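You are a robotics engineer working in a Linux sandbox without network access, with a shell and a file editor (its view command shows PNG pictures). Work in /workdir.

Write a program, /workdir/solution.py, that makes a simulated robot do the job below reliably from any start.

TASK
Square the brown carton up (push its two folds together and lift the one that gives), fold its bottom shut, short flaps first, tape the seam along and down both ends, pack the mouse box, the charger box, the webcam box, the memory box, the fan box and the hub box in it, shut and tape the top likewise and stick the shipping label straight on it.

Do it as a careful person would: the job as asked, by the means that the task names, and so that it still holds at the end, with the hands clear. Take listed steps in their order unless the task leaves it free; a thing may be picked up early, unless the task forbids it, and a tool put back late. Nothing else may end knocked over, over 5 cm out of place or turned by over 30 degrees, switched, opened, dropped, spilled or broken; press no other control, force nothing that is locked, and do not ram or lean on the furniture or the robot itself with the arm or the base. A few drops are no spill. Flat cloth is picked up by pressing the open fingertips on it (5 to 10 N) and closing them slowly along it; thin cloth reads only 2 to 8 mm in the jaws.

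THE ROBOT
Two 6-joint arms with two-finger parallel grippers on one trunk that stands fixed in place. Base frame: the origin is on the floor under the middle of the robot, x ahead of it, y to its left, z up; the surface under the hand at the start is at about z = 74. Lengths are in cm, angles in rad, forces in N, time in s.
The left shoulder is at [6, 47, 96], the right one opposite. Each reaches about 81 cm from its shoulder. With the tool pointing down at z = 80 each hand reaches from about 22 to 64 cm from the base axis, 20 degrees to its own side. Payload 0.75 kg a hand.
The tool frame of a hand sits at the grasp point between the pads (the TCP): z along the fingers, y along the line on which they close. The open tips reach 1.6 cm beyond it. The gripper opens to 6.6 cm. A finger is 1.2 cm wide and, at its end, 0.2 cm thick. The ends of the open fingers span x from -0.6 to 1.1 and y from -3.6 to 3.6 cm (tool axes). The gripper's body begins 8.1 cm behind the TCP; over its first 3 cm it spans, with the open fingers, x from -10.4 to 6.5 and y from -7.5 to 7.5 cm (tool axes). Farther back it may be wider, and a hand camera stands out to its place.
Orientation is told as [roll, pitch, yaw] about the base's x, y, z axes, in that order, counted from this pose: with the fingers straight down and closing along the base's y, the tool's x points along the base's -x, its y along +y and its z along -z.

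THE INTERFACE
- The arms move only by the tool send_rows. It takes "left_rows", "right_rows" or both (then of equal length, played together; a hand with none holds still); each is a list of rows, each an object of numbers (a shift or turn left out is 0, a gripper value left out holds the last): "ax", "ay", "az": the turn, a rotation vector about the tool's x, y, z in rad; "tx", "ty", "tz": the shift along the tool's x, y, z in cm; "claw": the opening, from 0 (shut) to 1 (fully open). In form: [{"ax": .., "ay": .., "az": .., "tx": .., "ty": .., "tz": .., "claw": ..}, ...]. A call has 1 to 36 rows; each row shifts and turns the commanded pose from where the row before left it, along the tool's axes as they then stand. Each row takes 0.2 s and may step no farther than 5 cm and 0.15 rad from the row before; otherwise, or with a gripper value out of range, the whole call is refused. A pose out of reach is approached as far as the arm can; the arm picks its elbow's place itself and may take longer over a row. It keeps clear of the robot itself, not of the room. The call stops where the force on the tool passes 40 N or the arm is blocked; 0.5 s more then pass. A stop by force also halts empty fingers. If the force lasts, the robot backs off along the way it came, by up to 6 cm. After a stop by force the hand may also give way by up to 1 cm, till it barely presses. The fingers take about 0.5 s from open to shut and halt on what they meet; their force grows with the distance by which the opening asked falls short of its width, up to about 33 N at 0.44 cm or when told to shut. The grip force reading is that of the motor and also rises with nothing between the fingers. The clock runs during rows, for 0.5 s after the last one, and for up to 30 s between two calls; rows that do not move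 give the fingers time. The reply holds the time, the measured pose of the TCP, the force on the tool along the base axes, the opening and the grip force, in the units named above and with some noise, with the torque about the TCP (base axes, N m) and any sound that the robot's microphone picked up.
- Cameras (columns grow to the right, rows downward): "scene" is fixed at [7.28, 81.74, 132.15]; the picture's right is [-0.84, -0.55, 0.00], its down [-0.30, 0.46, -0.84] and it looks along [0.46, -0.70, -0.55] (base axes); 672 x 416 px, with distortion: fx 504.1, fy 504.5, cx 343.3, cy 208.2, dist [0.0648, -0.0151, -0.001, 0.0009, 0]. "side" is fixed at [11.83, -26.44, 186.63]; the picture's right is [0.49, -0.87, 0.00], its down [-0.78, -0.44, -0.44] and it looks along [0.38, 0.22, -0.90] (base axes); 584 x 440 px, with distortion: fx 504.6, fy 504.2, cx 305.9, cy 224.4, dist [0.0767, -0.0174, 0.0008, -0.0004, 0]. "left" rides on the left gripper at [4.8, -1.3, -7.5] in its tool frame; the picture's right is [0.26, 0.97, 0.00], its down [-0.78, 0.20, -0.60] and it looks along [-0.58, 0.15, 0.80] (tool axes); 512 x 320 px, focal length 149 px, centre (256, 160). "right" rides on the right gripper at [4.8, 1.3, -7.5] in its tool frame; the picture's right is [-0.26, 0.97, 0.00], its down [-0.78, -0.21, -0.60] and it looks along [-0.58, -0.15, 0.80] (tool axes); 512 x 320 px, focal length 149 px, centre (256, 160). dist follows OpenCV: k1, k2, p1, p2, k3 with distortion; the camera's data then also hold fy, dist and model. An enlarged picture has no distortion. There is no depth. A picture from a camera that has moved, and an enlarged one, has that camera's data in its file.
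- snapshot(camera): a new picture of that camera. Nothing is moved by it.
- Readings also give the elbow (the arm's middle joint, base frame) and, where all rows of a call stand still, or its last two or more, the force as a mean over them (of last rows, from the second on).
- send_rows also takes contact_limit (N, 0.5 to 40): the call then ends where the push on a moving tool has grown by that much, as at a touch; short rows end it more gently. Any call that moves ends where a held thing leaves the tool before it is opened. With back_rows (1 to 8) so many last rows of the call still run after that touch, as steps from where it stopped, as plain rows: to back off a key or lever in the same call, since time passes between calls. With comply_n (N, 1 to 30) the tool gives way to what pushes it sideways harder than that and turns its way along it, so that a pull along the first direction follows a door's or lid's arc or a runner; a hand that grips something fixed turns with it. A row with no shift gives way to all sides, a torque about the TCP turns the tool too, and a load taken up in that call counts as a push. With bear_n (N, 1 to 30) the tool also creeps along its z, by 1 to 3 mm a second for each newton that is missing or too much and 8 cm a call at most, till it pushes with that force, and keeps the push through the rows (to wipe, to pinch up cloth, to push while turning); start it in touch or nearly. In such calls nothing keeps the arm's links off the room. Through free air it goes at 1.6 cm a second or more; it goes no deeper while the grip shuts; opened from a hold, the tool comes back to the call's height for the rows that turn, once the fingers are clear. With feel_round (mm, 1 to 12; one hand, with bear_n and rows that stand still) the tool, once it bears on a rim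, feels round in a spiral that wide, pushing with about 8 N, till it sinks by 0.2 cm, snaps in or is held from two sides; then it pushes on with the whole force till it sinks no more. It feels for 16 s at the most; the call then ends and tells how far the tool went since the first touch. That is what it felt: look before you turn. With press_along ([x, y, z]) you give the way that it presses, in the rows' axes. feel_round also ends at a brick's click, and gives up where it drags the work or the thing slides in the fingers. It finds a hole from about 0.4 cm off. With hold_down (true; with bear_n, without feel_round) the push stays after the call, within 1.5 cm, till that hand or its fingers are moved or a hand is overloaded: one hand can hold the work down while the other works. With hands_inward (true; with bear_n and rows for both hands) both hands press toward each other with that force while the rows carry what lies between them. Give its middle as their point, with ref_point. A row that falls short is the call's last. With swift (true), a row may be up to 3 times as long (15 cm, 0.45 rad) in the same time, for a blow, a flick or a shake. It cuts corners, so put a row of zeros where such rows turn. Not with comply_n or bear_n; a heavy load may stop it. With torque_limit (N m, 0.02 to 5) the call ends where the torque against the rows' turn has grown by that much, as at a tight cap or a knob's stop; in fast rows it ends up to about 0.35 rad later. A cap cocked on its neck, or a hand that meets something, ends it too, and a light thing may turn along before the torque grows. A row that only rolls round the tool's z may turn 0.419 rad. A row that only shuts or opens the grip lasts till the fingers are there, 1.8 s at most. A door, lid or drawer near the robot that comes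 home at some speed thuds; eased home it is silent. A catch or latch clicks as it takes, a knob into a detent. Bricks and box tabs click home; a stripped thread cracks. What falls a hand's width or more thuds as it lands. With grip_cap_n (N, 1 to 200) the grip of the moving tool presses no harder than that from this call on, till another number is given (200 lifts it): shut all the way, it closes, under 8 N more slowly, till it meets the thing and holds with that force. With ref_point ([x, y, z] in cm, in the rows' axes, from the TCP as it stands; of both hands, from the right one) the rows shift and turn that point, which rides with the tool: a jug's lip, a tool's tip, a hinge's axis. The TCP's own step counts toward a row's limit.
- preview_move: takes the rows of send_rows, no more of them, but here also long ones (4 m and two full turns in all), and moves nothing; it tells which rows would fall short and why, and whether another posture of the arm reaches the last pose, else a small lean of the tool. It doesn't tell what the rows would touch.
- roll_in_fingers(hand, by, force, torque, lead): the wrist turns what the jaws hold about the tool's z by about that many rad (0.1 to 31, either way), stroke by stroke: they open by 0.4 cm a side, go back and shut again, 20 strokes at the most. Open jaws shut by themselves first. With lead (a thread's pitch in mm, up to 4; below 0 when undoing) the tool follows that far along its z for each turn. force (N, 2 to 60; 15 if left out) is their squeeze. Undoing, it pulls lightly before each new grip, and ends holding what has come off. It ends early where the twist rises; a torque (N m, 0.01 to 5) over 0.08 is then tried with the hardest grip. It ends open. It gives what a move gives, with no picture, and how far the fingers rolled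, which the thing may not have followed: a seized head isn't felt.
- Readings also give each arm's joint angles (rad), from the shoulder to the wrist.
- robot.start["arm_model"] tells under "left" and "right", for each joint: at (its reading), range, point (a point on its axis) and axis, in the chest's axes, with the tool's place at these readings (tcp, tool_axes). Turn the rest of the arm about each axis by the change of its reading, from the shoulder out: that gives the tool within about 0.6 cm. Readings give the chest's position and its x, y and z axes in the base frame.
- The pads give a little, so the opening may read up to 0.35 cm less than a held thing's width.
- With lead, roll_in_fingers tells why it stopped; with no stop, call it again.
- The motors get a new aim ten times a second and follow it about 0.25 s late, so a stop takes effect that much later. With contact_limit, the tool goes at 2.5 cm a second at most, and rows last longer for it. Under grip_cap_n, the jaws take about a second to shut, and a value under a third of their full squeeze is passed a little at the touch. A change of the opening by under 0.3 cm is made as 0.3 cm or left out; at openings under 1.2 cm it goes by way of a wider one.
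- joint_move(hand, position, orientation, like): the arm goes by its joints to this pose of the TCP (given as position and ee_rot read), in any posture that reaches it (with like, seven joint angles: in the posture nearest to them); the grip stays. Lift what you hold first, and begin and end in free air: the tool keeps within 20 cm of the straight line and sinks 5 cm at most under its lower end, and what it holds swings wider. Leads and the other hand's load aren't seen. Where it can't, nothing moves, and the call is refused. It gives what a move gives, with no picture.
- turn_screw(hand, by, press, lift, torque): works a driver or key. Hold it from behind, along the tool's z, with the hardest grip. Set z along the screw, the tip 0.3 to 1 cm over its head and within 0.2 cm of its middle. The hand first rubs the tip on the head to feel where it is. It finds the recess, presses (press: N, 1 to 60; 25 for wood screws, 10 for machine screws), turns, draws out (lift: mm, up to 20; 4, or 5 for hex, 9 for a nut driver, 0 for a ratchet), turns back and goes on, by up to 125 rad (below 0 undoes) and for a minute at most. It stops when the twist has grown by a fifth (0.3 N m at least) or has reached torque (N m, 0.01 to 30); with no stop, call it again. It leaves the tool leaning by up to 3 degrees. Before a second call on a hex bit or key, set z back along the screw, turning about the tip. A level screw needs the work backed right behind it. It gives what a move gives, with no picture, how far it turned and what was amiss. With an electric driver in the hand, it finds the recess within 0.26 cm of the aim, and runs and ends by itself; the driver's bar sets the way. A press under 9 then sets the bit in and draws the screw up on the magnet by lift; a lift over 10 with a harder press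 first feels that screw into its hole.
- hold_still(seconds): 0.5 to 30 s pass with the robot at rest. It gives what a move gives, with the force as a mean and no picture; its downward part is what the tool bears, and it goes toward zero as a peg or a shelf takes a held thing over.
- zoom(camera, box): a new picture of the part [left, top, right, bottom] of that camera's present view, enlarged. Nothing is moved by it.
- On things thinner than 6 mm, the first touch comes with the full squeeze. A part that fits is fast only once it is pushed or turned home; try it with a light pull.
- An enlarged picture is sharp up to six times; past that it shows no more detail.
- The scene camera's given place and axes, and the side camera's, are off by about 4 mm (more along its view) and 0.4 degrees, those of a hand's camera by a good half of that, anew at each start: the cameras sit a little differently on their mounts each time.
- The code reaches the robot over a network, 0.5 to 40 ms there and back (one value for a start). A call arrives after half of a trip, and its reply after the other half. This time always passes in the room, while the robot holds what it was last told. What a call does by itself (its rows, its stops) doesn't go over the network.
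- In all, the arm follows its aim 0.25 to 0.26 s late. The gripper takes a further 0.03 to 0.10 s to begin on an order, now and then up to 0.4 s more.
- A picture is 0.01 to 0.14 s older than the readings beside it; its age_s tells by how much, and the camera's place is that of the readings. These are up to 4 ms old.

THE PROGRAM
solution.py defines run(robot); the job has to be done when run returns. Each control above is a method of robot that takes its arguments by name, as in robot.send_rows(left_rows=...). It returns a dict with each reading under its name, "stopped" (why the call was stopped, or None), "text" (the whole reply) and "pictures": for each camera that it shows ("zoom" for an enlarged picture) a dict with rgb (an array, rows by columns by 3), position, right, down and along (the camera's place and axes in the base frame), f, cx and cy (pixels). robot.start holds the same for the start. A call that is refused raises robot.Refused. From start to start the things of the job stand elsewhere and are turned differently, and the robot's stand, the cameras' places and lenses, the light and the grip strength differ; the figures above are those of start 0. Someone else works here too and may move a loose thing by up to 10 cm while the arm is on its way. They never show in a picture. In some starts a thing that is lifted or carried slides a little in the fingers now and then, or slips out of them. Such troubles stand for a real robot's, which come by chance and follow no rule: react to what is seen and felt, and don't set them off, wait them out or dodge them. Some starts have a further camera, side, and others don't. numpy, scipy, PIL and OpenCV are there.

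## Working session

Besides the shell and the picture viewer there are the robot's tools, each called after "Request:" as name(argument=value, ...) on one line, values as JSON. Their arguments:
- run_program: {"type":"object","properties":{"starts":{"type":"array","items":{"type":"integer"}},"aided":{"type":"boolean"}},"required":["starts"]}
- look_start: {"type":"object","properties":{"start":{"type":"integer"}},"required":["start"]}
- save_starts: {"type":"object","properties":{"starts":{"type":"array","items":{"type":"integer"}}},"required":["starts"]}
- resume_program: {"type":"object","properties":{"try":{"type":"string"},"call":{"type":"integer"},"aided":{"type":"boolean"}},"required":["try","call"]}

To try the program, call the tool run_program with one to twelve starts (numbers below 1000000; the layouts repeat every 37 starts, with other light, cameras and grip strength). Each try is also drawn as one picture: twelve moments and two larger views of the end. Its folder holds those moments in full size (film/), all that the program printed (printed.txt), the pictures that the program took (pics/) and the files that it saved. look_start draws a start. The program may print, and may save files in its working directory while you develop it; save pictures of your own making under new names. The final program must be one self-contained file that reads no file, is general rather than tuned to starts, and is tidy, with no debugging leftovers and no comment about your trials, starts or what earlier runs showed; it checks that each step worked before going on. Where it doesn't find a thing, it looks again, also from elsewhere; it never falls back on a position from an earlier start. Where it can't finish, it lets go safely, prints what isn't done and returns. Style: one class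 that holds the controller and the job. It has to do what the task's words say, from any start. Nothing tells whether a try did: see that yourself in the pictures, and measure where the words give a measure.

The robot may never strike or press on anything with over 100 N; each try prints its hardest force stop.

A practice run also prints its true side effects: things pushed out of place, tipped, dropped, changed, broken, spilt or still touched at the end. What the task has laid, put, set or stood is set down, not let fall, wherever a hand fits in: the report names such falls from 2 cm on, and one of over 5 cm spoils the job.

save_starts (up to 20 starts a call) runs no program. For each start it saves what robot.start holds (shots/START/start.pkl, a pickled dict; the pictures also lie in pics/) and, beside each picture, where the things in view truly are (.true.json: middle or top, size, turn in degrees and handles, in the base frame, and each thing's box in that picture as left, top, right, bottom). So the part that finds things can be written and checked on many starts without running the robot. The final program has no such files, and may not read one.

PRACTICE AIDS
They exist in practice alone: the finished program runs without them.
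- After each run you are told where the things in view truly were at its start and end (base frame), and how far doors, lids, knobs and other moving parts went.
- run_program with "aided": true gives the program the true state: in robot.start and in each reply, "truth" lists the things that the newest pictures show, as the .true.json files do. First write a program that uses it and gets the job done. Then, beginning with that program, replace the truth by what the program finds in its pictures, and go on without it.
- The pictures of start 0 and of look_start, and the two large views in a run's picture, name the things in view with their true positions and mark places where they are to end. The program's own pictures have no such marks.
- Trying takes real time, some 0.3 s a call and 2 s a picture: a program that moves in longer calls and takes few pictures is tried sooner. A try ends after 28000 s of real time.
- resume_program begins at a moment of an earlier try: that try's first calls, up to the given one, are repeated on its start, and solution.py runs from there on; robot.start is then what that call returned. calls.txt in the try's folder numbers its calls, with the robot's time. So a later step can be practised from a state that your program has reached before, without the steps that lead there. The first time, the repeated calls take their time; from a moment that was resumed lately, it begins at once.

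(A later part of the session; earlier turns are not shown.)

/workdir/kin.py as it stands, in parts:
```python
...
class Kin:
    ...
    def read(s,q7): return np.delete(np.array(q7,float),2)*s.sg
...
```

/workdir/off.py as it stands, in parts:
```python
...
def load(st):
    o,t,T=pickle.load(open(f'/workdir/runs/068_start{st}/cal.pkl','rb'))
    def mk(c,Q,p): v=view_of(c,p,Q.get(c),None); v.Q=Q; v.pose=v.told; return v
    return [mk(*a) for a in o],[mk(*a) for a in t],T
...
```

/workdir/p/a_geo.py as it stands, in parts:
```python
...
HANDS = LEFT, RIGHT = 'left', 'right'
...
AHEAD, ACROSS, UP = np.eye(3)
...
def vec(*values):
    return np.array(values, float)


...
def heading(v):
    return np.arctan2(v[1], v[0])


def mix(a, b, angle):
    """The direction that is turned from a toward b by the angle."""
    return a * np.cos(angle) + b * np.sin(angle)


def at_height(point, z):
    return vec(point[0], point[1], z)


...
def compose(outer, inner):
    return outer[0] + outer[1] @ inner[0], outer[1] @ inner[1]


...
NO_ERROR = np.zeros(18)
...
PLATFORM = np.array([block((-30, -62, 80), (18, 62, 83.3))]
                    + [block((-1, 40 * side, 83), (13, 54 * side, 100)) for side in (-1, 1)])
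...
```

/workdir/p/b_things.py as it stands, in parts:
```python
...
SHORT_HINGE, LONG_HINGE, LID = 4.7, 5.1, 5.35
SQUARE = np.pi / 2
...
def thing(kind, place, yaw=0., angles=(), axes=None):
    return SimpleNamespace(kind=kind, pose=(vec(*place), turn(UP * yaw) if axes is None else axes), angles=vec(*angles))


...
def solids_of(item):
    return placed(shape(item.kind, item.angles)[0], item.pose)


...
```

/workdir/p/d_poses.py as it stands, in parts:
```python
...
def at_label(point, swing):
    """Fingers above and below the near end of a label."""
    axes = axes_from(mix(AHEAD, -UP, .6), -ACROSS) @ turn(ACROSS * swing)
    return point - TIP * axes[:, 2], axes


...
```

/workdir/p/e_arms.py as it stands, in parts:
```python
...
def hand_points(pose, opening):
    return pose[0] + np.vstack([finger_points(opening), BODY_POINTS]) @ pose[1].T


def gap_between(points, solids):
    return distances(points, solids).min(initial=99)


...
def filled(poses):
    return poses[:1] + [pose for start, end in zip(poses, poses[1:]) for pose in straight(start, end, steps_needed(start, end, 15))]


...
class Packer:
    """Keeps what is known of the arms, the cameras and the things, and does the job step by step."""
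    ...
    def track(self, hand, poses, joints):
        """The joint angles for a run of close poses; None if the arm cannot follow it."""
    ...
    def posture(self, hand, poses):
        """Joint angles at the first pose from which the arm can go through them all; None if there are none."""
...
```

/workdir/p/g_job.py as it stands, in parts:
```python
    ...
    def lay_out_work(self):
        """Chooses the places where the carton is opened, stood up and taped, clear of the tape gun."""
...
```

```bash
cd /workdir && cat > x/lab.py <<'EOF'
import glob,pickle,sys
exec(''.join(open(f).read() for f in sorted(glob.glob('/workdir/p/[a-z]_*.py'))))
np.set_printoptions(precision=1,suppress=True,linewidth=170)
p=Packer.__new__(Packer); p.error={h:NO_ERROR for h in HANDS}
L=pickle.load(open('st/layouts.pkl','rb'))
nip, edge = -4.3 * AHEAD, vec(5.7, -4.05, LID)
peel = [nip + vec(*step) for step in ((-4, 0, 7), (-3, 0, 0), (0, 0, 0), (0, 0, 1.1), (.7, 0, 3), (2.5, 0, 7), (4, 0, 13))]
lay = [edge + radius * mix(-AHEAD, UP, np.radians(angle)) for angle, radius in ((55, 12), (47, 9.8), (35, 9.8), (22, 9.7), (11.5, 9.5))]
for i in range(37):
    p.things=L[i]; p.lay_out_work(); F=L[i]['feeder'].pose; C=thing('crate',at_height(p.tape_place,79.2),0,[0]+[SQUARE]*4); o='%2d %s %3.0f'%(i,F[0][:2],np.degrees(heading(F[1][:,0])))
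    for sw in (.75,.5,.25,0,-.25,-.5,-.75):
        a=[compose(F,at_label(q,sw)) for q in peel]; b=[compose(C.pose,at_label(q,sw)) for q in lay]; qa,qb,qq=p.posture(RIGHT,a),p.posture(RIGHT,b),p.posture(RIGHT,a+b)
        g=min(gap_between(hand_points(a[1],3),np.vstack([PLATFORM,solids_of(L[i]['gun']),solids_of(C)])),gap_between(hand_points(b[-1],0)[72:],np.vstack([solids_of(C),PLATFORM])))
        m5=lambda r,q: np.abs(np.array(p.track(RIGHT,filled(r),q))[:,4]).min()
        o+=' |%s%s%s %4.1f %s'%('-a'[qa is not None],'-b'[qb is not None],'-*'[qq is not None],g,'%.1f'%m5(a+b,qq) if qq is not None else '   ')
    if i in (14,18,31,29,0,8,9,5,28,19): print(o)
EOF
./px lab
```

```text
 0 [ 47.  -50.6]   7 |ab*  0.1 0.9 |ab*  1.8 0.6 |ab*  3.2 0.2 |ab-  4.2     |ab*  3.5 0.2 |ab*  3.4 0.3 |ab*  3.0 0.4
 5 [ 48.9 -55.9]   4 |ab*  0.1 0.8 |ab*  1.8 0.5 |ab*  3.2 0.2 |ab*  4.3 0.1 |ab*  3.5 0.2 |ab*  3.4 0.3 |ab*  3.0 0.4
 8 [ 53.5 -42.5]   0 |ab*  0.1 1.1 |ab*  1.8 0.8 |ab*  3.2 0.5 |ab*  4.3 0.2 |ab*  3.5 0.2 |ab*  3.4 0.3 |ab*  3.0 0.4
 9 [ 47.3 -32.7]   5 |a--  0.1     |ab*  1.8 1.0 |ab*  3.2 0.7 |ab*  4.3 0.3 |ab*  3.5 0.2 |ab*  3.4 0.3 |ab*  3.0 0.4
14 [ 59.3 -50.2] -27 |ab* -0.1 1.4 |ab* -0.3 1.1 |ab*  0.9 0.8 |ab*  2.8 0.5 |ab*  3.5 0.2 |ab*  3.4 0.3 |ab*  3.0 0.4
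18 [ 54.1 -50.1]  36 |ab-  0.1     |ab*  1.8 0.2 |ab*  3.2 0.2 |ab-  4.3     |ab-  3.5     |ab*  3.4 0.3 |ab*  3.0 0.4
19 [ 43.7 -37.6] -19 |ab*  0.1 1.4 |ab*  1.8 1.2 |ab*  3.2 1.0 |ab*  4.1 0.8 |ab*  3.3 0.4 |ab*  1.5 0.3 |ab*  0.9 0.4
28 [ 63.7 -44. ] -27 |ab*  0.1 1.5 |ab*  1.3 1.2 |ab*  1.7 0.9 |ab*  2.2 0.6 |ab*  3.5 0.3 |ab*  3.4 0.1 |ab*  3.0 0.4
29 [ 37.5 -44.7] -15 |ab*  0.1 1.3 |ab* -0.4 1.1 |ab* -0.7 0.9 |ab* -0.9 0.6 |-b- -4.9     |-b- -4.9     |ab* -4.4 0.4
31 [ 47.4 -51.8] -28 |ab*  0.1 1.3 |ab*  1.0 1.1 |ab*  2.4 0.8 |ab*  4.1 0.5 |ab*  3.5 0.2 |ab*  3.4 0.3 |ab*  3.0 0.4
```

```bash
cd /workdir && ls && wc -l p/* && cat build
```

```text
__pycache__
an1.py
an1b.py
an2.py
an3.py
an4.py
an5.py
build
cal.py
cal2.py
cal3.py
camerr.py
des2.py
design.py
dev.py
dry.py
dry2.py
dryall
gg.py
grasp.py
job.py
kin.py
lay.py
lays.py
lg
lib0.py
ln
log.txt
m.py
mkx.py
mont.py
off.py
ortho.py
p
pics
px
reach.py
runs
s_flap.py
s_tape.py
s_turn.py
shots
sl
sm
solution.py
st
start0
sub.py
t1.py
t2.py
t_cal.py
t_col.py
t_sur.py
t_tab.py
tail.py
tl
tm
tr.py
tr2.py
v
x
  247 p/a_geo.py
   75 p/b_things.py
  310 p/c_see.py
  140 p/d_poses.py
  260 p/e_arms.py
  137 p/f_look.py
  668 p/g_job.py
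 1837 total
#!/usr/bin/env python3
"""./build [final] [run=069_start4 from=3] [to=5] [keep=1] [stop=N] [pre=code]"""
import sys,glob,pickle,re
src=''.join(open(f).read().rstrip('\n')+'\n\n\n' for f in sorted(glob.glob('/workdir/p/[a-z]_*.py')))
src=re.sub(r'\n\n\n(    # -----)',r'\n\n\1',src).rstrip('\n')+'\n'
O={}
for a in sys.argv[1:]:
    k,_,v=a.partition('='); O[k]=int(v) if v.isdigit() else v
if 'final' not in O:
    if 'run' in O:
        O['state']='/workdir/runs/%s/s%d.pkl'%(O['run'],O['from']); print('resume',O['run'],'call',pickle.load(open(O['state'],'rb'))[1])
    if 'tries' in O: src=re.sub(r'RETRIES = \d+','RETRIES = %d'%O['tries'],src)
    src+=open('/workdir/tail.py').read()+'OPT = %r\n'%O
compile(src,'solution.py','exec'); open('/workdir/solution.py','w').write(src)
```

```bash
cd /workdir && cat p/g_job.py
```

```text
    # ------------------------------------------------------------ the boxes

    def lay_out_work(self):
        """Chooses the places where the carton is opened, stood up and taped, clear of the tape gun."""
        gun = solids_of(self.things['gun'])
        edge = corners(gun)[..., 1].max()
        self.stand_place, self.tape_place = vec(38.3, max(0, edge + 14.5), 0), vec(38, max(-6, edge + 10), 0)
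        for y in max(9, edge + 31) + np.arange(10):
            self.flat_place = vec(44.3, y, TABLE), turn(UP * np.radians(-100))
            if gap_between(hand_points(compose(self.flat_place, at_fold(-1, 28.5, .1, .55)), FULL_OPENING), gun) > 1:
                break

    def work_room(self):
        """The room that the carton and the left hand need."""
        y = self.flat_place[0][1]
        return np.array([block((0, -90, 70), (110, max(27, y + 16), 99)), block((0, 0, 77), (110, y + 19, 99)),
                         block((28, 0, 78), (44, 47, 99))])

    def room_for(self, hand, pose, opening, others):
        """How much room the hand has at a box, up to 1 cm; below zero if it cannot get there."""
        if self.posture(hand, [shifted(pose, 7 * UP), pose]) is None:
            return -1
        points = hand_points(pose, opening)
        return min(1, gap_between(points, others), points[-len(BODY_POINTS):, 2].min() - TABLE - .5)

    def best_grasp(self, hand, name):
        """The cost, the pose in the box's axes and the opening of the best way to take a box."""
        item, size, others, best = self.things[name], BOXES[name], self.solids(name), (9, None, None)
        for lean, flip in itertools.product(LEANS, range(4)):
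            if awkwardness(lean) >= best[0]:
                break
            for shift in {0, -np.sign(lean[0]) * (size[flip % 2] / 2 - 1.6)}:
                way = gripping(size, flip, .5, shift, *lean)
                room = self.room_for(hand, compose(item.pose, way[0]), way[1], others) if way else -1
                cost = awkwardness(lean) + .02 * abs(shift) + 2 * (1 - room)
                if room > .1 and cost < best[0]:
                    best = cost, *way
        return best

    def packing_grasp(self, name, things):
        """The box's pose, turned so that it can be taken for packing, and how it is taken; None if it cannot."""
        plan, size, names = PACKING[name], BOXES[name], list(PACKING)
        grasp, opening = gripping(size, 2, plan.lift, plan.shift)
        others = np.vstack([solids_of(things[other]) for other in names[names.index(name) + 1:] + ['carton']])
        poses = [compose(things[name].pose, (0 * UP, turn(UP * SQUARE * flip))) for flip in range(0, 4, 1 if size[0] == size[1] else 2)]
        rooms = [self.room_for(LEFT, compose(pose, grasp), opening, others) for pose in poses]
        return (poses[np.argmax(rooms)], grasp, opening) if max(rooms) > .4 else None

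    def in_the_way(self, name):
        points = lattice(solids_of(self.things[name]), 2)
        return gap_between(points, self.work_room()) < 0 or not self.packing_grasp(name, self.things)

    def free_places(self, name):
        """Poses on the table where the box is out of the way and can be taken for packing."""
        size, found = BOXES[name], []
        others = np.vstack([self.solids(name), grown(self.work_room(), -.7)])
        places = grid(vec(46, 48, TABLE + size[2] / 2), 13.5, 18, 1.5).reshape(-1, 3)
        off_wood = np.clip(places[:, 1] + 6 - self.wood_end, 0, 6) * (3 if name == 'charger' else .3)
        for yaw in np.radians(np.arange(0, 180, 30)):
            points = lattice(solids_of(thing(name, 0 * UP, yaw)), 2.5)
            gaps = distances((places[:, None] + points).reshape(-1, 3), others).min(0).reshape(len(places), -1).min(1)
            costs = np.abs(gaps - 2.8) - .04 * np.minimum(places[:, 1], 54) + off_wood
            found += [(cost, place, yaw) for cost, gap, place in zip(costs, gaps, places) if gap > 1.5]
        settled = [other for other in BOXES if other != name and other in self.things and not self.in_the_way(other)]
        for _, place, yaw in sorted(found, key=lambda entry: entry[0]):
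            things = {**self.things, name: thing(name, place, yaw)}
            if all(self.packing_grasp(other, things) for other in [name] + settled):
                yield from ((place, turn(UP * angle)) for angle in (yaw, yaw + np.pi))

    def handover_places(self, name):
        """Poses on top of the flat carton where the left hand can take over a box from the right one."""
        carton = self.things['carton'].pose
        places = [compose(carton, (vec(u, v, 1.15 + BOXES[name][2] / 2), np.eye(3)))[0] for u in range(0, 17, 2) for v in (-4, 0, 4)]
        for place in sorted(places, key=lambda place: norm(place[:2] - (40, 4))):
            yield from ((place, turn(UP * yaw)) for yaw in np.radians(np.arange(0, 360, 30)))

    def take_box(self, hand, name, grasp, opening):
        frame = self.hover(name, {hand: [shifted(grasp, 7 * UP), grasp]}, opening)
        if self.room_for(hand, compose(frame, grasp), opening, self.solids(name)) < -.1:
            raise RuntimeError(f'there is no room for the fingers at the {name} box')
        self.move({hand: [shifted(grasp, 3 * UP)]}, 10, frame)
        self.settle(hand)
        self.move({hand: [grasp]}, 6, frame)
        if norm(self.lag(hand)) > .9:
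            raise RuntimeError(f'the fingers do not get round the {name} box')
        self.grip(hand, 0)
        place, axes = compose(inverse(self.at(hand)), frame)
        across = np.abs(axes[1, :2]).argmax()
        if abs(self.width(hand) + .1 - BOXES[name][across]) > .45:
            raise RuntimeError(f'the {name} box is not in the fingers')
        aligned = turn(np.cross(axes[:, across], ACROSS * np.sign(axes[1, across]))) @ axes
        self.things[name].pose = compose(self.at(hand), (place * (1, 0, 1), aligned))
        self.hold(hand, name, 1.)
        self.move({hand: [shifted(self.aim(hand), 7 * UP)]}, 12)

    def set_box_down(self, hand):
        """Sets the held box down out of the way, or within the reach of the left hand."""
        name = self.arm[hand].held
        opening, others = min(FULL_OPENING, self.width(hand) + 1.5), self.solids(name)
        for place in self.free_places(name) if hand == LEFT else self.handover_places(name):
            pose = self.holding(hand, place)
            if self.room_for(hand, pose, opening, others) > .3:
                break
        else:
            raise RuntimeError(f'there is no free place for the {name} box')
        self.approach(hand, [shifted(pose, 7 * UP), pose])
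        self.move({hand: [shifted(pose, 2 * UP)]}, 10)
        self.settle(hand, within=.3)
        self.move({hand: [pose]}, 4)
        self.release(hand, opening)
        self.things[name].pose = place
        self.move({hand: [shifted(pose, 7 * UP)]}, 12)
        self.find(name, [hand])

    def move_box(self, names):
        """Moves the one of these boxes that is easiest to take."""
        for hand in HANDS:
            name, (_, grasp, opening) = min(((name, self.best_grasp(hand, name)) for name in names), key=lambda entry: entry[1][0])
            if grasp:
                self.park(*(other for other in HANDS if other != hand))
                self.take_box(hand, name, grasp, opening)
                return self.set_box_down(hand)
        raise RuntimeError(f'neither hand can take the {names[0]} box')

    def make_room(self):
        for _ in range(2 * len(BOXES)):
            names = [name for name in BOXES if self.in_the_way(name)]
            if not names:
                return
            self.move_box(names)
        raise RuntimeError('the boxes are still in the way')

    def pack(self, name):
        plan = PACKING[name]
        self.park(RIGHT)
        self.find(name)
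        if not self.packing_grasp(name, self.things):
            self.move_box([name])
        self.things[name].pose, grasp, opening = self.packing_grasp(name, self.things)
        self.take_box(LEFT, name, grasp, opening)
        carton, planned = self.things['carton'].pose, compose(packed(name), grasp)
        height = CARRYING_HEIGHT - carton[0][2]
        over = lifted(shifted(planned, plan.aside * ACROSS), height)
        entry = vec(over[0][0] / 2, 19, height), over[1]
        self.approach(LEFT, [entry, over, planned], carton)
        carton = self.find('carton', [LEFT]).pose
        self.move({LEFT: [over]}, 15, carton)
        self.gauge(LEFT, vec(.7, .05, .7, .02, .15, .02))
        slid = self.arm[LEFT].grasp[0] - inverse(grasp)[0]
        if norm(slid) > 1.2 or norm(turn_of(self.arm[LEFT].grasp[1] @ grasp[1])) > .2:
            raise RuntimeError(f'the {name} box has slid in the fingers')
        goal = shifted(planned, -planned[1] @ slid)
        above = shifted(goal, (5.6 if plan.aside else 4) * UP)
        self.move({LEFT: [shifted(above, plan.aside * ACROSS)]}, 10, carton)
        self.settle(LEFT, within=.15)
        self.move({LEFT: [above, goal]}, 4, carton)
        if self.lag(LEFT)[2] > 1.2:
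            raise RuntimeError(f'the {name} box does not go down into the carton')
        self.release(LEFT, self.width(LEFT) + .9)
        self.things[name].pose = compose(carton, (plan.place + (FLOOR + BOXES[name][2] / 2) * UP, turn(UP * heading(plan.way))))
        self.move({LEFT: [lifted(goal, height)]}, 10, carton)
        self.check_packed(name)
        del self.things[name]
        self.move({LEFT: [entry]}, 15, carton)

    def check_packed(self, name):
        item = self.things[name]
        match = self.spot(name, item, self.look(item.pose[0], 9, [LEFT]))
        if match:
            item.pose = match.pose

    # ------------------------------------------------------------ squaring the carton up

    def touch(self, hand, frames):
        """A pose of the fingertips on the flat carton that they can keep while it slides through these poses."""
        middle, along = (0, range(-8, 3, 2)) if hand == LEFT else (22, range(20, 25, 2))
        for u, v in sorted(itertools.product(along, range(-10, 11, 2)), key=lambda at: np.hypot(at[0] - middle, at[1])):
            for lean in 0, .1:
                pose = fingertips(vec(u, v, 1.1), mix(-UP, SIDE[hand] * AHEAD, lean), -ACROSS)
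                run = [compose(frame, shifted(pose, rise * UP)) for frame in frames for rise in (5, 0)]
                if min(place[0] for place, _ in run) > min(31, frames[0][0][0]) and self.posture(hand, run) is not None:
                    return pose
        return None

    def drag_carton(self):
        """Slides the flat carton, under the fingertips, to where both hands have room at its folds."""
        for _ in range(5):
            start, end = self.things['carton'].pose, self.flat_place
            askew = norm(turn_of(start[1] @ end[1].T)) > .08
            if norm(start[0] - end[0]) < 1.5 and not askew:
                return
            between = start[0] + (end[0] - start[0]) * ACROSS, start[1]
            ways = [(HANDS, [between, end]), (HANDS, [(start[0], end[1])]), ([LEFT], [between, (end[0] - 5 * AHEAD, start[1])])]
            for hands, frames in ways if askew else [([LEFT], [between, (end[0], start[1])])]:
                touches = {hand: self.touch(hand, [start] + frames) for hand in hands}
                if all(touches.values()):
                    break
            else:
                raise RuntimeError('the flat carton is out of reach')

            def at(rise, *frames):
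                return {hand: [compose(frame, shifted(pose, rise * UP)) for frame in frames] for hand, pose in touches.items()}

            start = self.hover('carton', {hand: [shifted(pose, 5 * UP), pose] for hand, pose in touches.items()}, 3)
            self.move(at(1.5, start), 10)
            self.move(at(-.7, start), 3)
            self.move(at(-.7, *frames), 4)
            self.move(at(5, frames[-1]), 4)
            self.things['carton'].pose = frames[-1]
            self.find('carton', hands)
        raise RuntimeError('the flat carton does not come along')

    def break_open(self):
        """Pushes the two folds together and lifts the right one."""
        self.drag_carton()
        frame = self.hover('carton', {LEFT: [at_fold(1, -12.5, 7, .35), at_fold(1, -11, .2, .35)],
                                      RIGHT: [at_fold(-1, 28.5, 7, .55), at_fold(-1, 28.5, .1, .55), under_wall(75)]}, FULL_OPENING)
        self.move({LEFT: [at_fold(1, -12.5, 1, .35)], RIGHT: [at_fold(-1, 28.5, 1, .55)]}, 8, frame)
        self.settle(*HANDS)
        self.move({LEFT: [at_fold(1, -12.3, .25, .35), at_fold(1, -11, .25, .35)],
                   RIGHT: [at_fold(-1, 28.3, .15, .55), at_fold(-1, 25.6, .15, .55)]}, 3, frame)
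        self.move({RIGHT: [at_fold(-1, 25.3, 1.8, .55), at_fold(-1, 24.6, 3.6, .6), under_wall(18, 15.5, 2.1)]}, 2, frame)
        rise = (25, 15, 1.9), (35, 14.5, 1.3), (45, 14, .9), (55, 14, .6), (65, 14, .6), (78, 14, .6)
        self.move({LEFT: [at_fold(1, -11, 1 + angle / 78, max(.35, np.radians(angle - 38))) for angle, _, _ in rise],
                   RIGHT: [under_wall(*step) for step in rise]}, 4, frame)
        frame = shifted(frame, min(0, self.stand_place[1] + 11 - frame[0][1]) * ACROSS)
        self.move({LEFT: [at_fold(1, -11, 2, .7)], RIGHT: [under_wall(*rise[-1])]}, 4, frame)
        self.wait(3)
        self.move({RIGHT: [under_wall(angle, 14) for angle in (60, 45, 30, 21)]}, 5, frame)
        self.move({LEFT: [at_fold(1, -14, 5, .6), at_fold(1, -16, 14, .5)]}, 10, frame)
        self.things['carton'].pose, self.things['carton'].angles[0] = frame, np.radians(58)
        if self.find('carton', HANDS, [0]).angles[0] > np.radians(78):
            raise RuntimeError('neither fold gives')

    def bend_past_square(self, push):
        """Pins the lying carton down, and holds its wall at this angle till the creases have set."""
        frame = self.hover('carton', {LEFT: [pinning(8, 3), pinning(0)]}, 0)
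        self.move({LEFT: [pinning(4, 2), pinning(2)]}, 8, frame)
        self.settle(LEFT, within=.3)
        self.move({LEFT: [pinning(-.2)]}, 3, frame)
        sweep = [under_wall(angle) for angle in np.linspace(80 - np.degrees(self.things['carton'].angles[0]), push, 16)]
        self.approach(RIGHT, sweep, frame, FULL_OPENING)
        self.move({RIGHT: sweep}, 8, frame)
        self.wait(6)
        self.move({RIGHT: [under_wall(angle) for angle in np.linspace(push, 60, 10)]}, 8, frame)
        self.move({LEFT: [pinning(2), pinning(6, 3), pinning(20, 3)], RIGHT: [under_wall(55, radius) for radius in (14, 17, 22)]}, 8, frame)
        self.things['carton'].angles[0] = 0

    def square_up(self):
        if self.things['carton'].angles[0] > np.radians(78):
            self.break_open()
        push = 138.
        for _ in range(5):
            self.bend_past_square(push)
            carton = self.find('carton', [RIGHT], [0])
            if carton.angles[0] < np.radians(2.5):
                place, axes = compose(carton.pose, lying_middle(carton.angles[0]))
< truncated lines 258-378 >
...ate', crate, 0, np.zeros(5))
        self.find('carton', HANDS)

    def bend_flaps(self, pose_at, angles, seconds, leave):
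        """Bends two opposite flaps of the open carton with both hands, and holds them till they have set."""
        runs = {hand: [shifted(pose_at(side, angles[0]), 7 * UP)] + [pose_at(side, angle) for angle in angles] for hand, side in SIDE.items()}
        frame = self.hover('carton', runs, 0)
        self.move({hand: run[1:2] for hand, run in runs.items()}, 12, frame)
        self.settle(*HANDS)
        self.move({hand: run[2:] for hand, run in runs.items()}, 6, frame)
        self.wait(seconds)
        self.move({hand: [pose_at(side, angle) for angle in leave] + [shifted(pose_at(side, leave[-1] * .75), 8 * UP)]
                   for hand, side in SIDE.items()}, 8, frame)

    def spread_long_flaps(self):
        self.bend_flaps(inside_long_flap, np.linspace(15, -150, 12), 4, (-110, -85, -60))
        self.things['carton'].angles[3:] = -SQUARE
        self.find('carton', HANDS, [3, 4])

    def fold_top_short_flaps(self):
        self.bend_flaps(at_short_middle, np.linspace(-15, 149, 9), 15, (85, 60))
        self.things['carton'].angles[1:3] = np.radians(87)
        self.find('carton', HANDS, [1, 2])

    def shove_to_tape_place(self):
        self.park(RIGHT)
        frame = self.hover('carton', {LEFT: [shifted(shoving(12), 12 * UP), shoving(12), shoving(-10)]}, FULL_OPENING)
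        end = vec(frame[0][0], self.tape_place[1], frame[0][2]), np.eye(3)
        self.move({LEFT: [shoving(12), shoving(1)]}, 10, frame)
        self.settle(LEFT)
        self.move({LEFT: [compose(frame, shoving(0)), compose(end, shoving(0))]}, 4)
        self.move({LEFT: [shoving(12), shifted(shoving(12), 12 * UP)]}, 10, end)
        self.things['carton'].pose = end
        self.find('carton', [LEFT])

    # ------------------------------------------------------------ tape and label

    def rearing_way(self, home):
        """The way up from the gun's place that has most room and does not overtax the shoulder."""
        others = np.vstack([PLATFORM, self.solids('gun')])
        points = np.vstack([lattice(shape('gun', ())[0], 3), hand_points(AT_HANDLE, 2)])
        hanging = compose((self.tape_place + vec(0, -20, 93), np.eye(3)), rolling(9, 0, 10))

        def way_along(pull):
            """It swings no more than the wrist needs."""
            way, swing = [home], 0
            for share, rise in (.2, 0), (.4, 0), (.6, 0), (.8, 0), (1, 0), (1, 4), (1, 9):
                for swing in np.arange(swing, 2, .1):
                    pose = compose(home, reared(share * pull + rise * UP, 1.1 * share + .015 * rise, swing))
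                    if backward(RIGHT, compose(pose, AT_HANDLE), self.error[RIGHT], margin=.1) is not None:
                        break
                way.append(pose)
            return way + [hanging]

        def merit(way):
            tools = [compose(pose, AT_HANDLE) for pose in way]
            if self.posture(RIGHT, tools) is None:
                return -99
            levers = [norm((np.array([place - WRIST_TO_TOOL * axes[:, 2], place]) - SHOULDER[RIGHT])[:, :2]) for place, axes in tools]
            room = min(gap_between(place + points @ axes.T, others) for place, axes in filled(way)[2:])
            return min(room, 2) - .3 * max(0, np.max(np.dot(levers, (1.53, .85))) - 125)

        return max((way_along(-length * mix(AHEAD, ACROSS, angle)) for length in (14, 18, 22, 26, 30) for angle in (0, .15, -.15, .3, .45)), key=merit)

    def take_gun(self):
        """Takes the gun by its handle and rears it up, so that it hangs from the fingers."""
        left_at = self.things['gun'].pose
        frame = self.hover('gun', {RIGHT: [shifted(AT_HANDLE, 10 * UP), AT_HANDLE]}, 4.6)
        if self.gun_home is None or norm(frame[0] - left_at[0]) > 2:
            self.gun_home = frame
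        way = self.rearing_way(frame)
        self.move({RIGHT: [shifted(AT_HANDLE, 4 * UP)]}, 12, frame)
        self.settle(RIGHT)
        self.move({RIGHT: [AT_HANDLE]}, 6, frame)
        self.settle(RIGHT, within=.3)
        self.grip(RIGHT, 0)
        self.handle_width = self.width(RIGHT)
        if abs(self.handle_width - 2.1) > .3:
            raise RuntimeError('the tape gun is not in the fingers')
        self.hold(RIGHT, 'gun', 4.4)
        self.move_gun(way[1:], 8)

    def move_gun(self, poses, speed, frame=(np.zeros(3), np.eye(3))):
        self.move({RIGHT: [self.holding(RIGHT, pose) for pose in poses]}, speed, frame)

    def gauge_gun(self, side=-1):
        """Looks how the gun sits. It has twisted away from the end that it last pressed on, by as much as the jaws have opened."""
        arm = self.arm[RIGHT]
        twist = np.interp(self.width(RIGHT) - self.handle_width, (0, .23, .45, .7, 1.1), np.radians((0, 10, 17, 24, 32)))
        arm.grasp = compose((0 * UP, turn(UP * (-side * twist - heading(-arm.grasp[1][:, 0])))), arm.grasp)
        self.things['gun'].pose = compose(self.at(RIGHT), arm.grasp)
        self.gauge(RIGHT, vec(1, .15, .5, .04, .12, .04))

    def put_gun_back(self):
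        way = self.rearing_way(self.gun_home)[::-1]
        self.move_gun(way[:1], 10)
        self.gauge_gun()
        self.move_gun(way, 8)
        self.release(RIGHT, 4.6)
        self.things['gun'].pose = self.gun_home
        self.move({RIGHT: [shifted(self.aim(RIGHT), 12 * UP)]})
        self.find('gun', [RIGHT])

    def roll(self, speed, *steps):
        self.move_gun([rolling(*step) for step in steps], speed, self.things['carton'].pose)

    def roller_height(self):
        return compose(self.things['gun'].pose, (ROLLER, np.eye(3)))[0][2] - self.things['carton'].pose[0][2] - LID

    def feel_roller(self):
        """While the roller bears on the lid, learns how far the gun has slid through the fingers."""
        arm = self.arm[RIGHT]
        arm.grasp = compose(arm.grasp, ((self.roller_height() - 1.2) * AHEAD, np.eye(3)))

    def tape_end(self, side, tilt, torque):
        """Rolls the tape up the far end (side 1) or down the near one.

        A straight grip gives way before the roller presses enough, so the hand turns on till the handle jams in it.
        """
        heights = [-4.6, -1.25][::side]
        self.roll(6, (13.3 * side, -3.3 - .8 * side, tilt))
        self.settle(RIGHT, within=.35)
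        free, inward = self.aim(RIGHT), -side * self.things['carton'].pose[1][:, 0]
        rest, twist = self.reading['right_torque'][1], 0
        self.move({RIGHT: [shifted(free, 1.4 * inward)]}, 5)
        for _ in range(3):
            rise = (self.aim(RIGHT)[0] - free[0]) * UP
            while (lacking := torque - side * (rest - self.reading['right_torque'][1])) > .06:
                twist += np.clip(.2 * lacking, .035, .15)
                if twist > .65:
                    raise RuntimeError('the roller finds no hold on the end of the carton')
                self.move({RIGHT: [compose(shifted(free, rise + (1.4 + twist) * inward), (0 * UP, turn(UP * side * twist)))]}, 5)
            self.gauge_gun(side)
            for height in heights:
                way = height - self.roller_height()
                self.move({RIGHT: [shifted(self.aim(RIGHT), (way + np.clip(way, -.2, .2)) * UP)]}, 1.2)
            if len(re.findall(r'\brip\b', self.reading['text'])) >= 2:
                break
            heights, torque = [height + .2 * np.sign(height + 2.5) for height in heights], torque + .1
        self.move({RIGHT: [lifted(free, self.aim(RIGHT)[0][2] + 2.5 - side)]}, 6)
        self.gauge_gun(side)

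    def check_tape(self):
        """Makes sure that the seam and both ends are more orange than the card beside them."""
        frame, solids = self.things['carton'].pose, self.solids()
        path = np.array([(side * 11.4, 0, LID - down) for side in (1, -1) for down in (1.2, 2.7, 4.3)]
                        + [(along, 0, LID + .1) for along in np.arange(-9.9, 10, 1.8)])
        points = frame[0] + (path[:, None] + np.outer((-1.2, 1.2, -5, 5), ACROSS)) @ frame[1].T
        eyes = [frame[0] + frame[1] @ (23, across, height) for across in (-8, -12, -16) for height in (9, 13)]
        self.park(LEFT)
        self.peer(RIGHT, eyes, points[1].mean(0))
        views = self.look(points[1].mean(0), 8, [RIGHT])
        self.park(RIGHT)
        excess = []
        for view in views + self.look(frame[0] + LID * UP, 14):
            seen = in_sight(view, points.reshape(-1, 3) + .5 * UP, solids).reshape(-1, 4).all(1)
            excess.append(seen * (sample(balanced(view)[1], project(view, points)) @ (.5, .5, -.5, -.5)))
        if np.max(excess, 0).min() < .1:
            raise RuntimeError('the tape does not run all along the seam and down both ends')

    def tape_seam(self):
        """Runs the tape up the far end, along the seam and down the near end."""
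        self.close_long_flaps()
        self.take_gun()
        self.roll(10, (13.3, 3, 10))
        self.gauge_gun()
        frame = self.find('carton').pose
        self.tape_end(1, 6, 1.1)
        self.roll(5, (13, 3, 10), (10, 3, 10))
        self.roll(2.5, (10, -.3, 10))
        self.feel_roller()
        self.roll(3, (10, -.6, 10), (5, -.6, 10))
        self.move({LEFT: [leaning(1, vec(-2, across, LID + rise)) for across, rise in ((-1.3, 1.5), (5.5, 1.5), (5.5, -2))]}, 7, frame)
        self.roll(4, (-10.7, -.6, 10))
        self.feel_roller()
        self.roll(3, (-11, 1.5, 10), (-14, 1.5, 15))
        self.roll(8, (-14, .5, 35))
        self.tape_end(-1, 62, .85)
        self.roll(6, (-16, -2, 40), (-17, 9, 20))
        self.move({LEFT: [leaning(1, vec(-2, 16, LID + 8))]}, 15, frame)
        self.move_gun([shifted(rolling(-8, 12, -40), -16 * ACROSS)], 15, frame)
        self.put_gun_back()
        self.find('carton')
        self.check_tape()

    def stick_label(self):
        """Peels the label off its feeder, lays it beside the tape from its far edge on, and presses it down."""
        self.park(LEFT)
        nip, edge = -4.3 * AHEAD, vec(5.7, -4.05, LID)
        peel = [nip + vec(*step) for step in ((-4, 0, 7), (-3, 0, 0), (0, 0, 0), (0, 0, 1.1), (.7, 0, 3), (2.5, 0, 7), (4, 0, 13))]
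        lay = [edge + radius * mix(-AHEAD, UP, np.radians(angle)) for angle, radius in ((55, 12), (47, 9.8), (35, 9.8), (22, 9.7), (11.5, 9.5))]

        def room(swing):
            run = ([compose(self.things['feeder'].pose, at_label(point, swing)) for point in peel]
                   + [compose(self.things['carton'].pose, at_label(point, swing)) for point in lay])
            if self.posture(RIGHT, run) is None:
                return -9
            return min(2, gap_between(hand_points(run[1], 3), np.vstack([PLATFORM, self.solids('feeder')])))

        swing = max((.5, -.5, .25, -.25, .75, -.75, 0), key=room)
        peel, lay = ([at_label(point, swing) for point in points] for points in (peel, lay))
        feeder = self.hover('feeder', {RIGHT: peel}, 3)
        self.move({RIGHT: peel[1:2]}, 10, feeder)
        self.settle(RIGHT)
        self.move({RIGHT: peel[2:3]}, 5, feeder)
        self.settle(RIGHT, within=.15)
        self.grip(RIGHT, 0)
        self.move({RIGHT: peel[3:]}, 3, feeder)
        frame = self.find('carton').pose
        self.move({RIGHT: [shifted(lay[0], 4 * UP), lay[0]]}, 10, frame)
        self.settle(RIGHT, within=.15)
        self.move({RIGHT: lay[1:]}, 3, frame)
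        self.grip(RIGHT, 1.3)
        self.move({RIGHT: [shifted(lay[-1], way) for way in (vec(-3, 0, .3), vec(-5, 0, 8))]}, 4, frame)
        dabs = [fingertips(edge + vec(along, 0, rise), mix(-UP, AHEAD, .5), -AHEAD)
                for along in np.linspace(-.7, -10.7, 9) for rise in (1, -.5, 1)]
        self.approach(RIGHT, [shifted(dabs[0], 4 * UP)] + dabs, frame, 4)
        self.move({RIGHT: dabs[:1]}, 8, frame)
        self.move({RIGHT: dabs[1:]}, 3, frame)
        self.move({RIGHT: [shifted(dabs[-1], 6 * UP)]}, 8, frame)
        self.park(RIGHT)
        self.check_label(edge - LABEL[0] / 2 * AHEAD)

    def check_label(self, place):
        carton = self.find('carton')
        carton.angles[1:] = SQUARE
        place, axes = compose(carton.pose, (place, np.eye(3)))
        label = self.spot('label', thing('label', place, axes=axes), self.look(place, 11))
        if not label or norm(turn_of(label.pose[1] @ axes.T)) > .15:
            raise RuntimeError('the label does not lie straight on the carton')

    # ------------------------------------------------------------ the whole job

    def steps(self):
        return [('find the things', self.survey),
                ('set the boxes aside', self.make_room),
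                ('square the carton up', self.square_up),
                ('stand it up', self.stand_up),
                ('fold the short bottom flaps', self.fold_bottom_short_flaps),
                ('shut and tape the bottom', self.tape_seam),
                ('turn the carton over', self.turn_over),
                ('spread its long flaps', self.spread_long_flaps),
                *((f'pack the {name} box', functools.partial(self.pack, name)) for name in PACKING),
                ('fold the short top flaps', self.fold_top_short_flaps),
                ('push the carton to the tape gun', self.shove_to_tape_place),
                ('shut and tape the top', self.tape_seam),
                ('stick the label on', self.stick_label),
                ('take the hands away', functools.partial(self.park, *HANDS))]

    def back_off(self, hand):
        """Draws the hand back from what it may touch."""
        pose = self.aim(hand)
        for way in 3 * UP - 5 * pose[1][:, 2], -5 * pose[1][:, 2], 5 * UP:
            if self.track(hand, straight(pose, shifted(pose, way), 4), self.arm[hand].wish):
                return self.move({hand: [shifted(pose, way)]}, 6)

    def recover(self):
        """Puts down what the hands hold, takes them away and looks at the things anew."""
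        for hand in RIGHT, LEFT:
            name = self.arm[hand].held
            if name == 'gun':
                self.put_gun_back()
            elif name in BOXES:
                self.set_box_down(hand)
            else:
                self.release(hand, min(FULL_OPENING, self.width(hand) + 2))
                self.back_off(hand)
        self.park(*HANDS)
        for name in list(self.things):
            self.find(name, loose=range(5))

    def attempt(self, *actions):
        """Whether the actions went through."""
        try:
            for action in actions:
                action()
        except Exception as trouble:
            print('Trouble:', trouble)
            return False
        return True

    def work(self):
        steps = self.steps()
        for done, (_, step) in enumerate(steps):
            if not self.attempt(step) and not any(self.attempt(self.recover, step) for _ in range(RETRIES)):
                self.attempt(self.recover)
                return print('Not done:', '; '.join(title for title, _ in steps[done:]))


def run(robot):
    Packer(robot).work()
```

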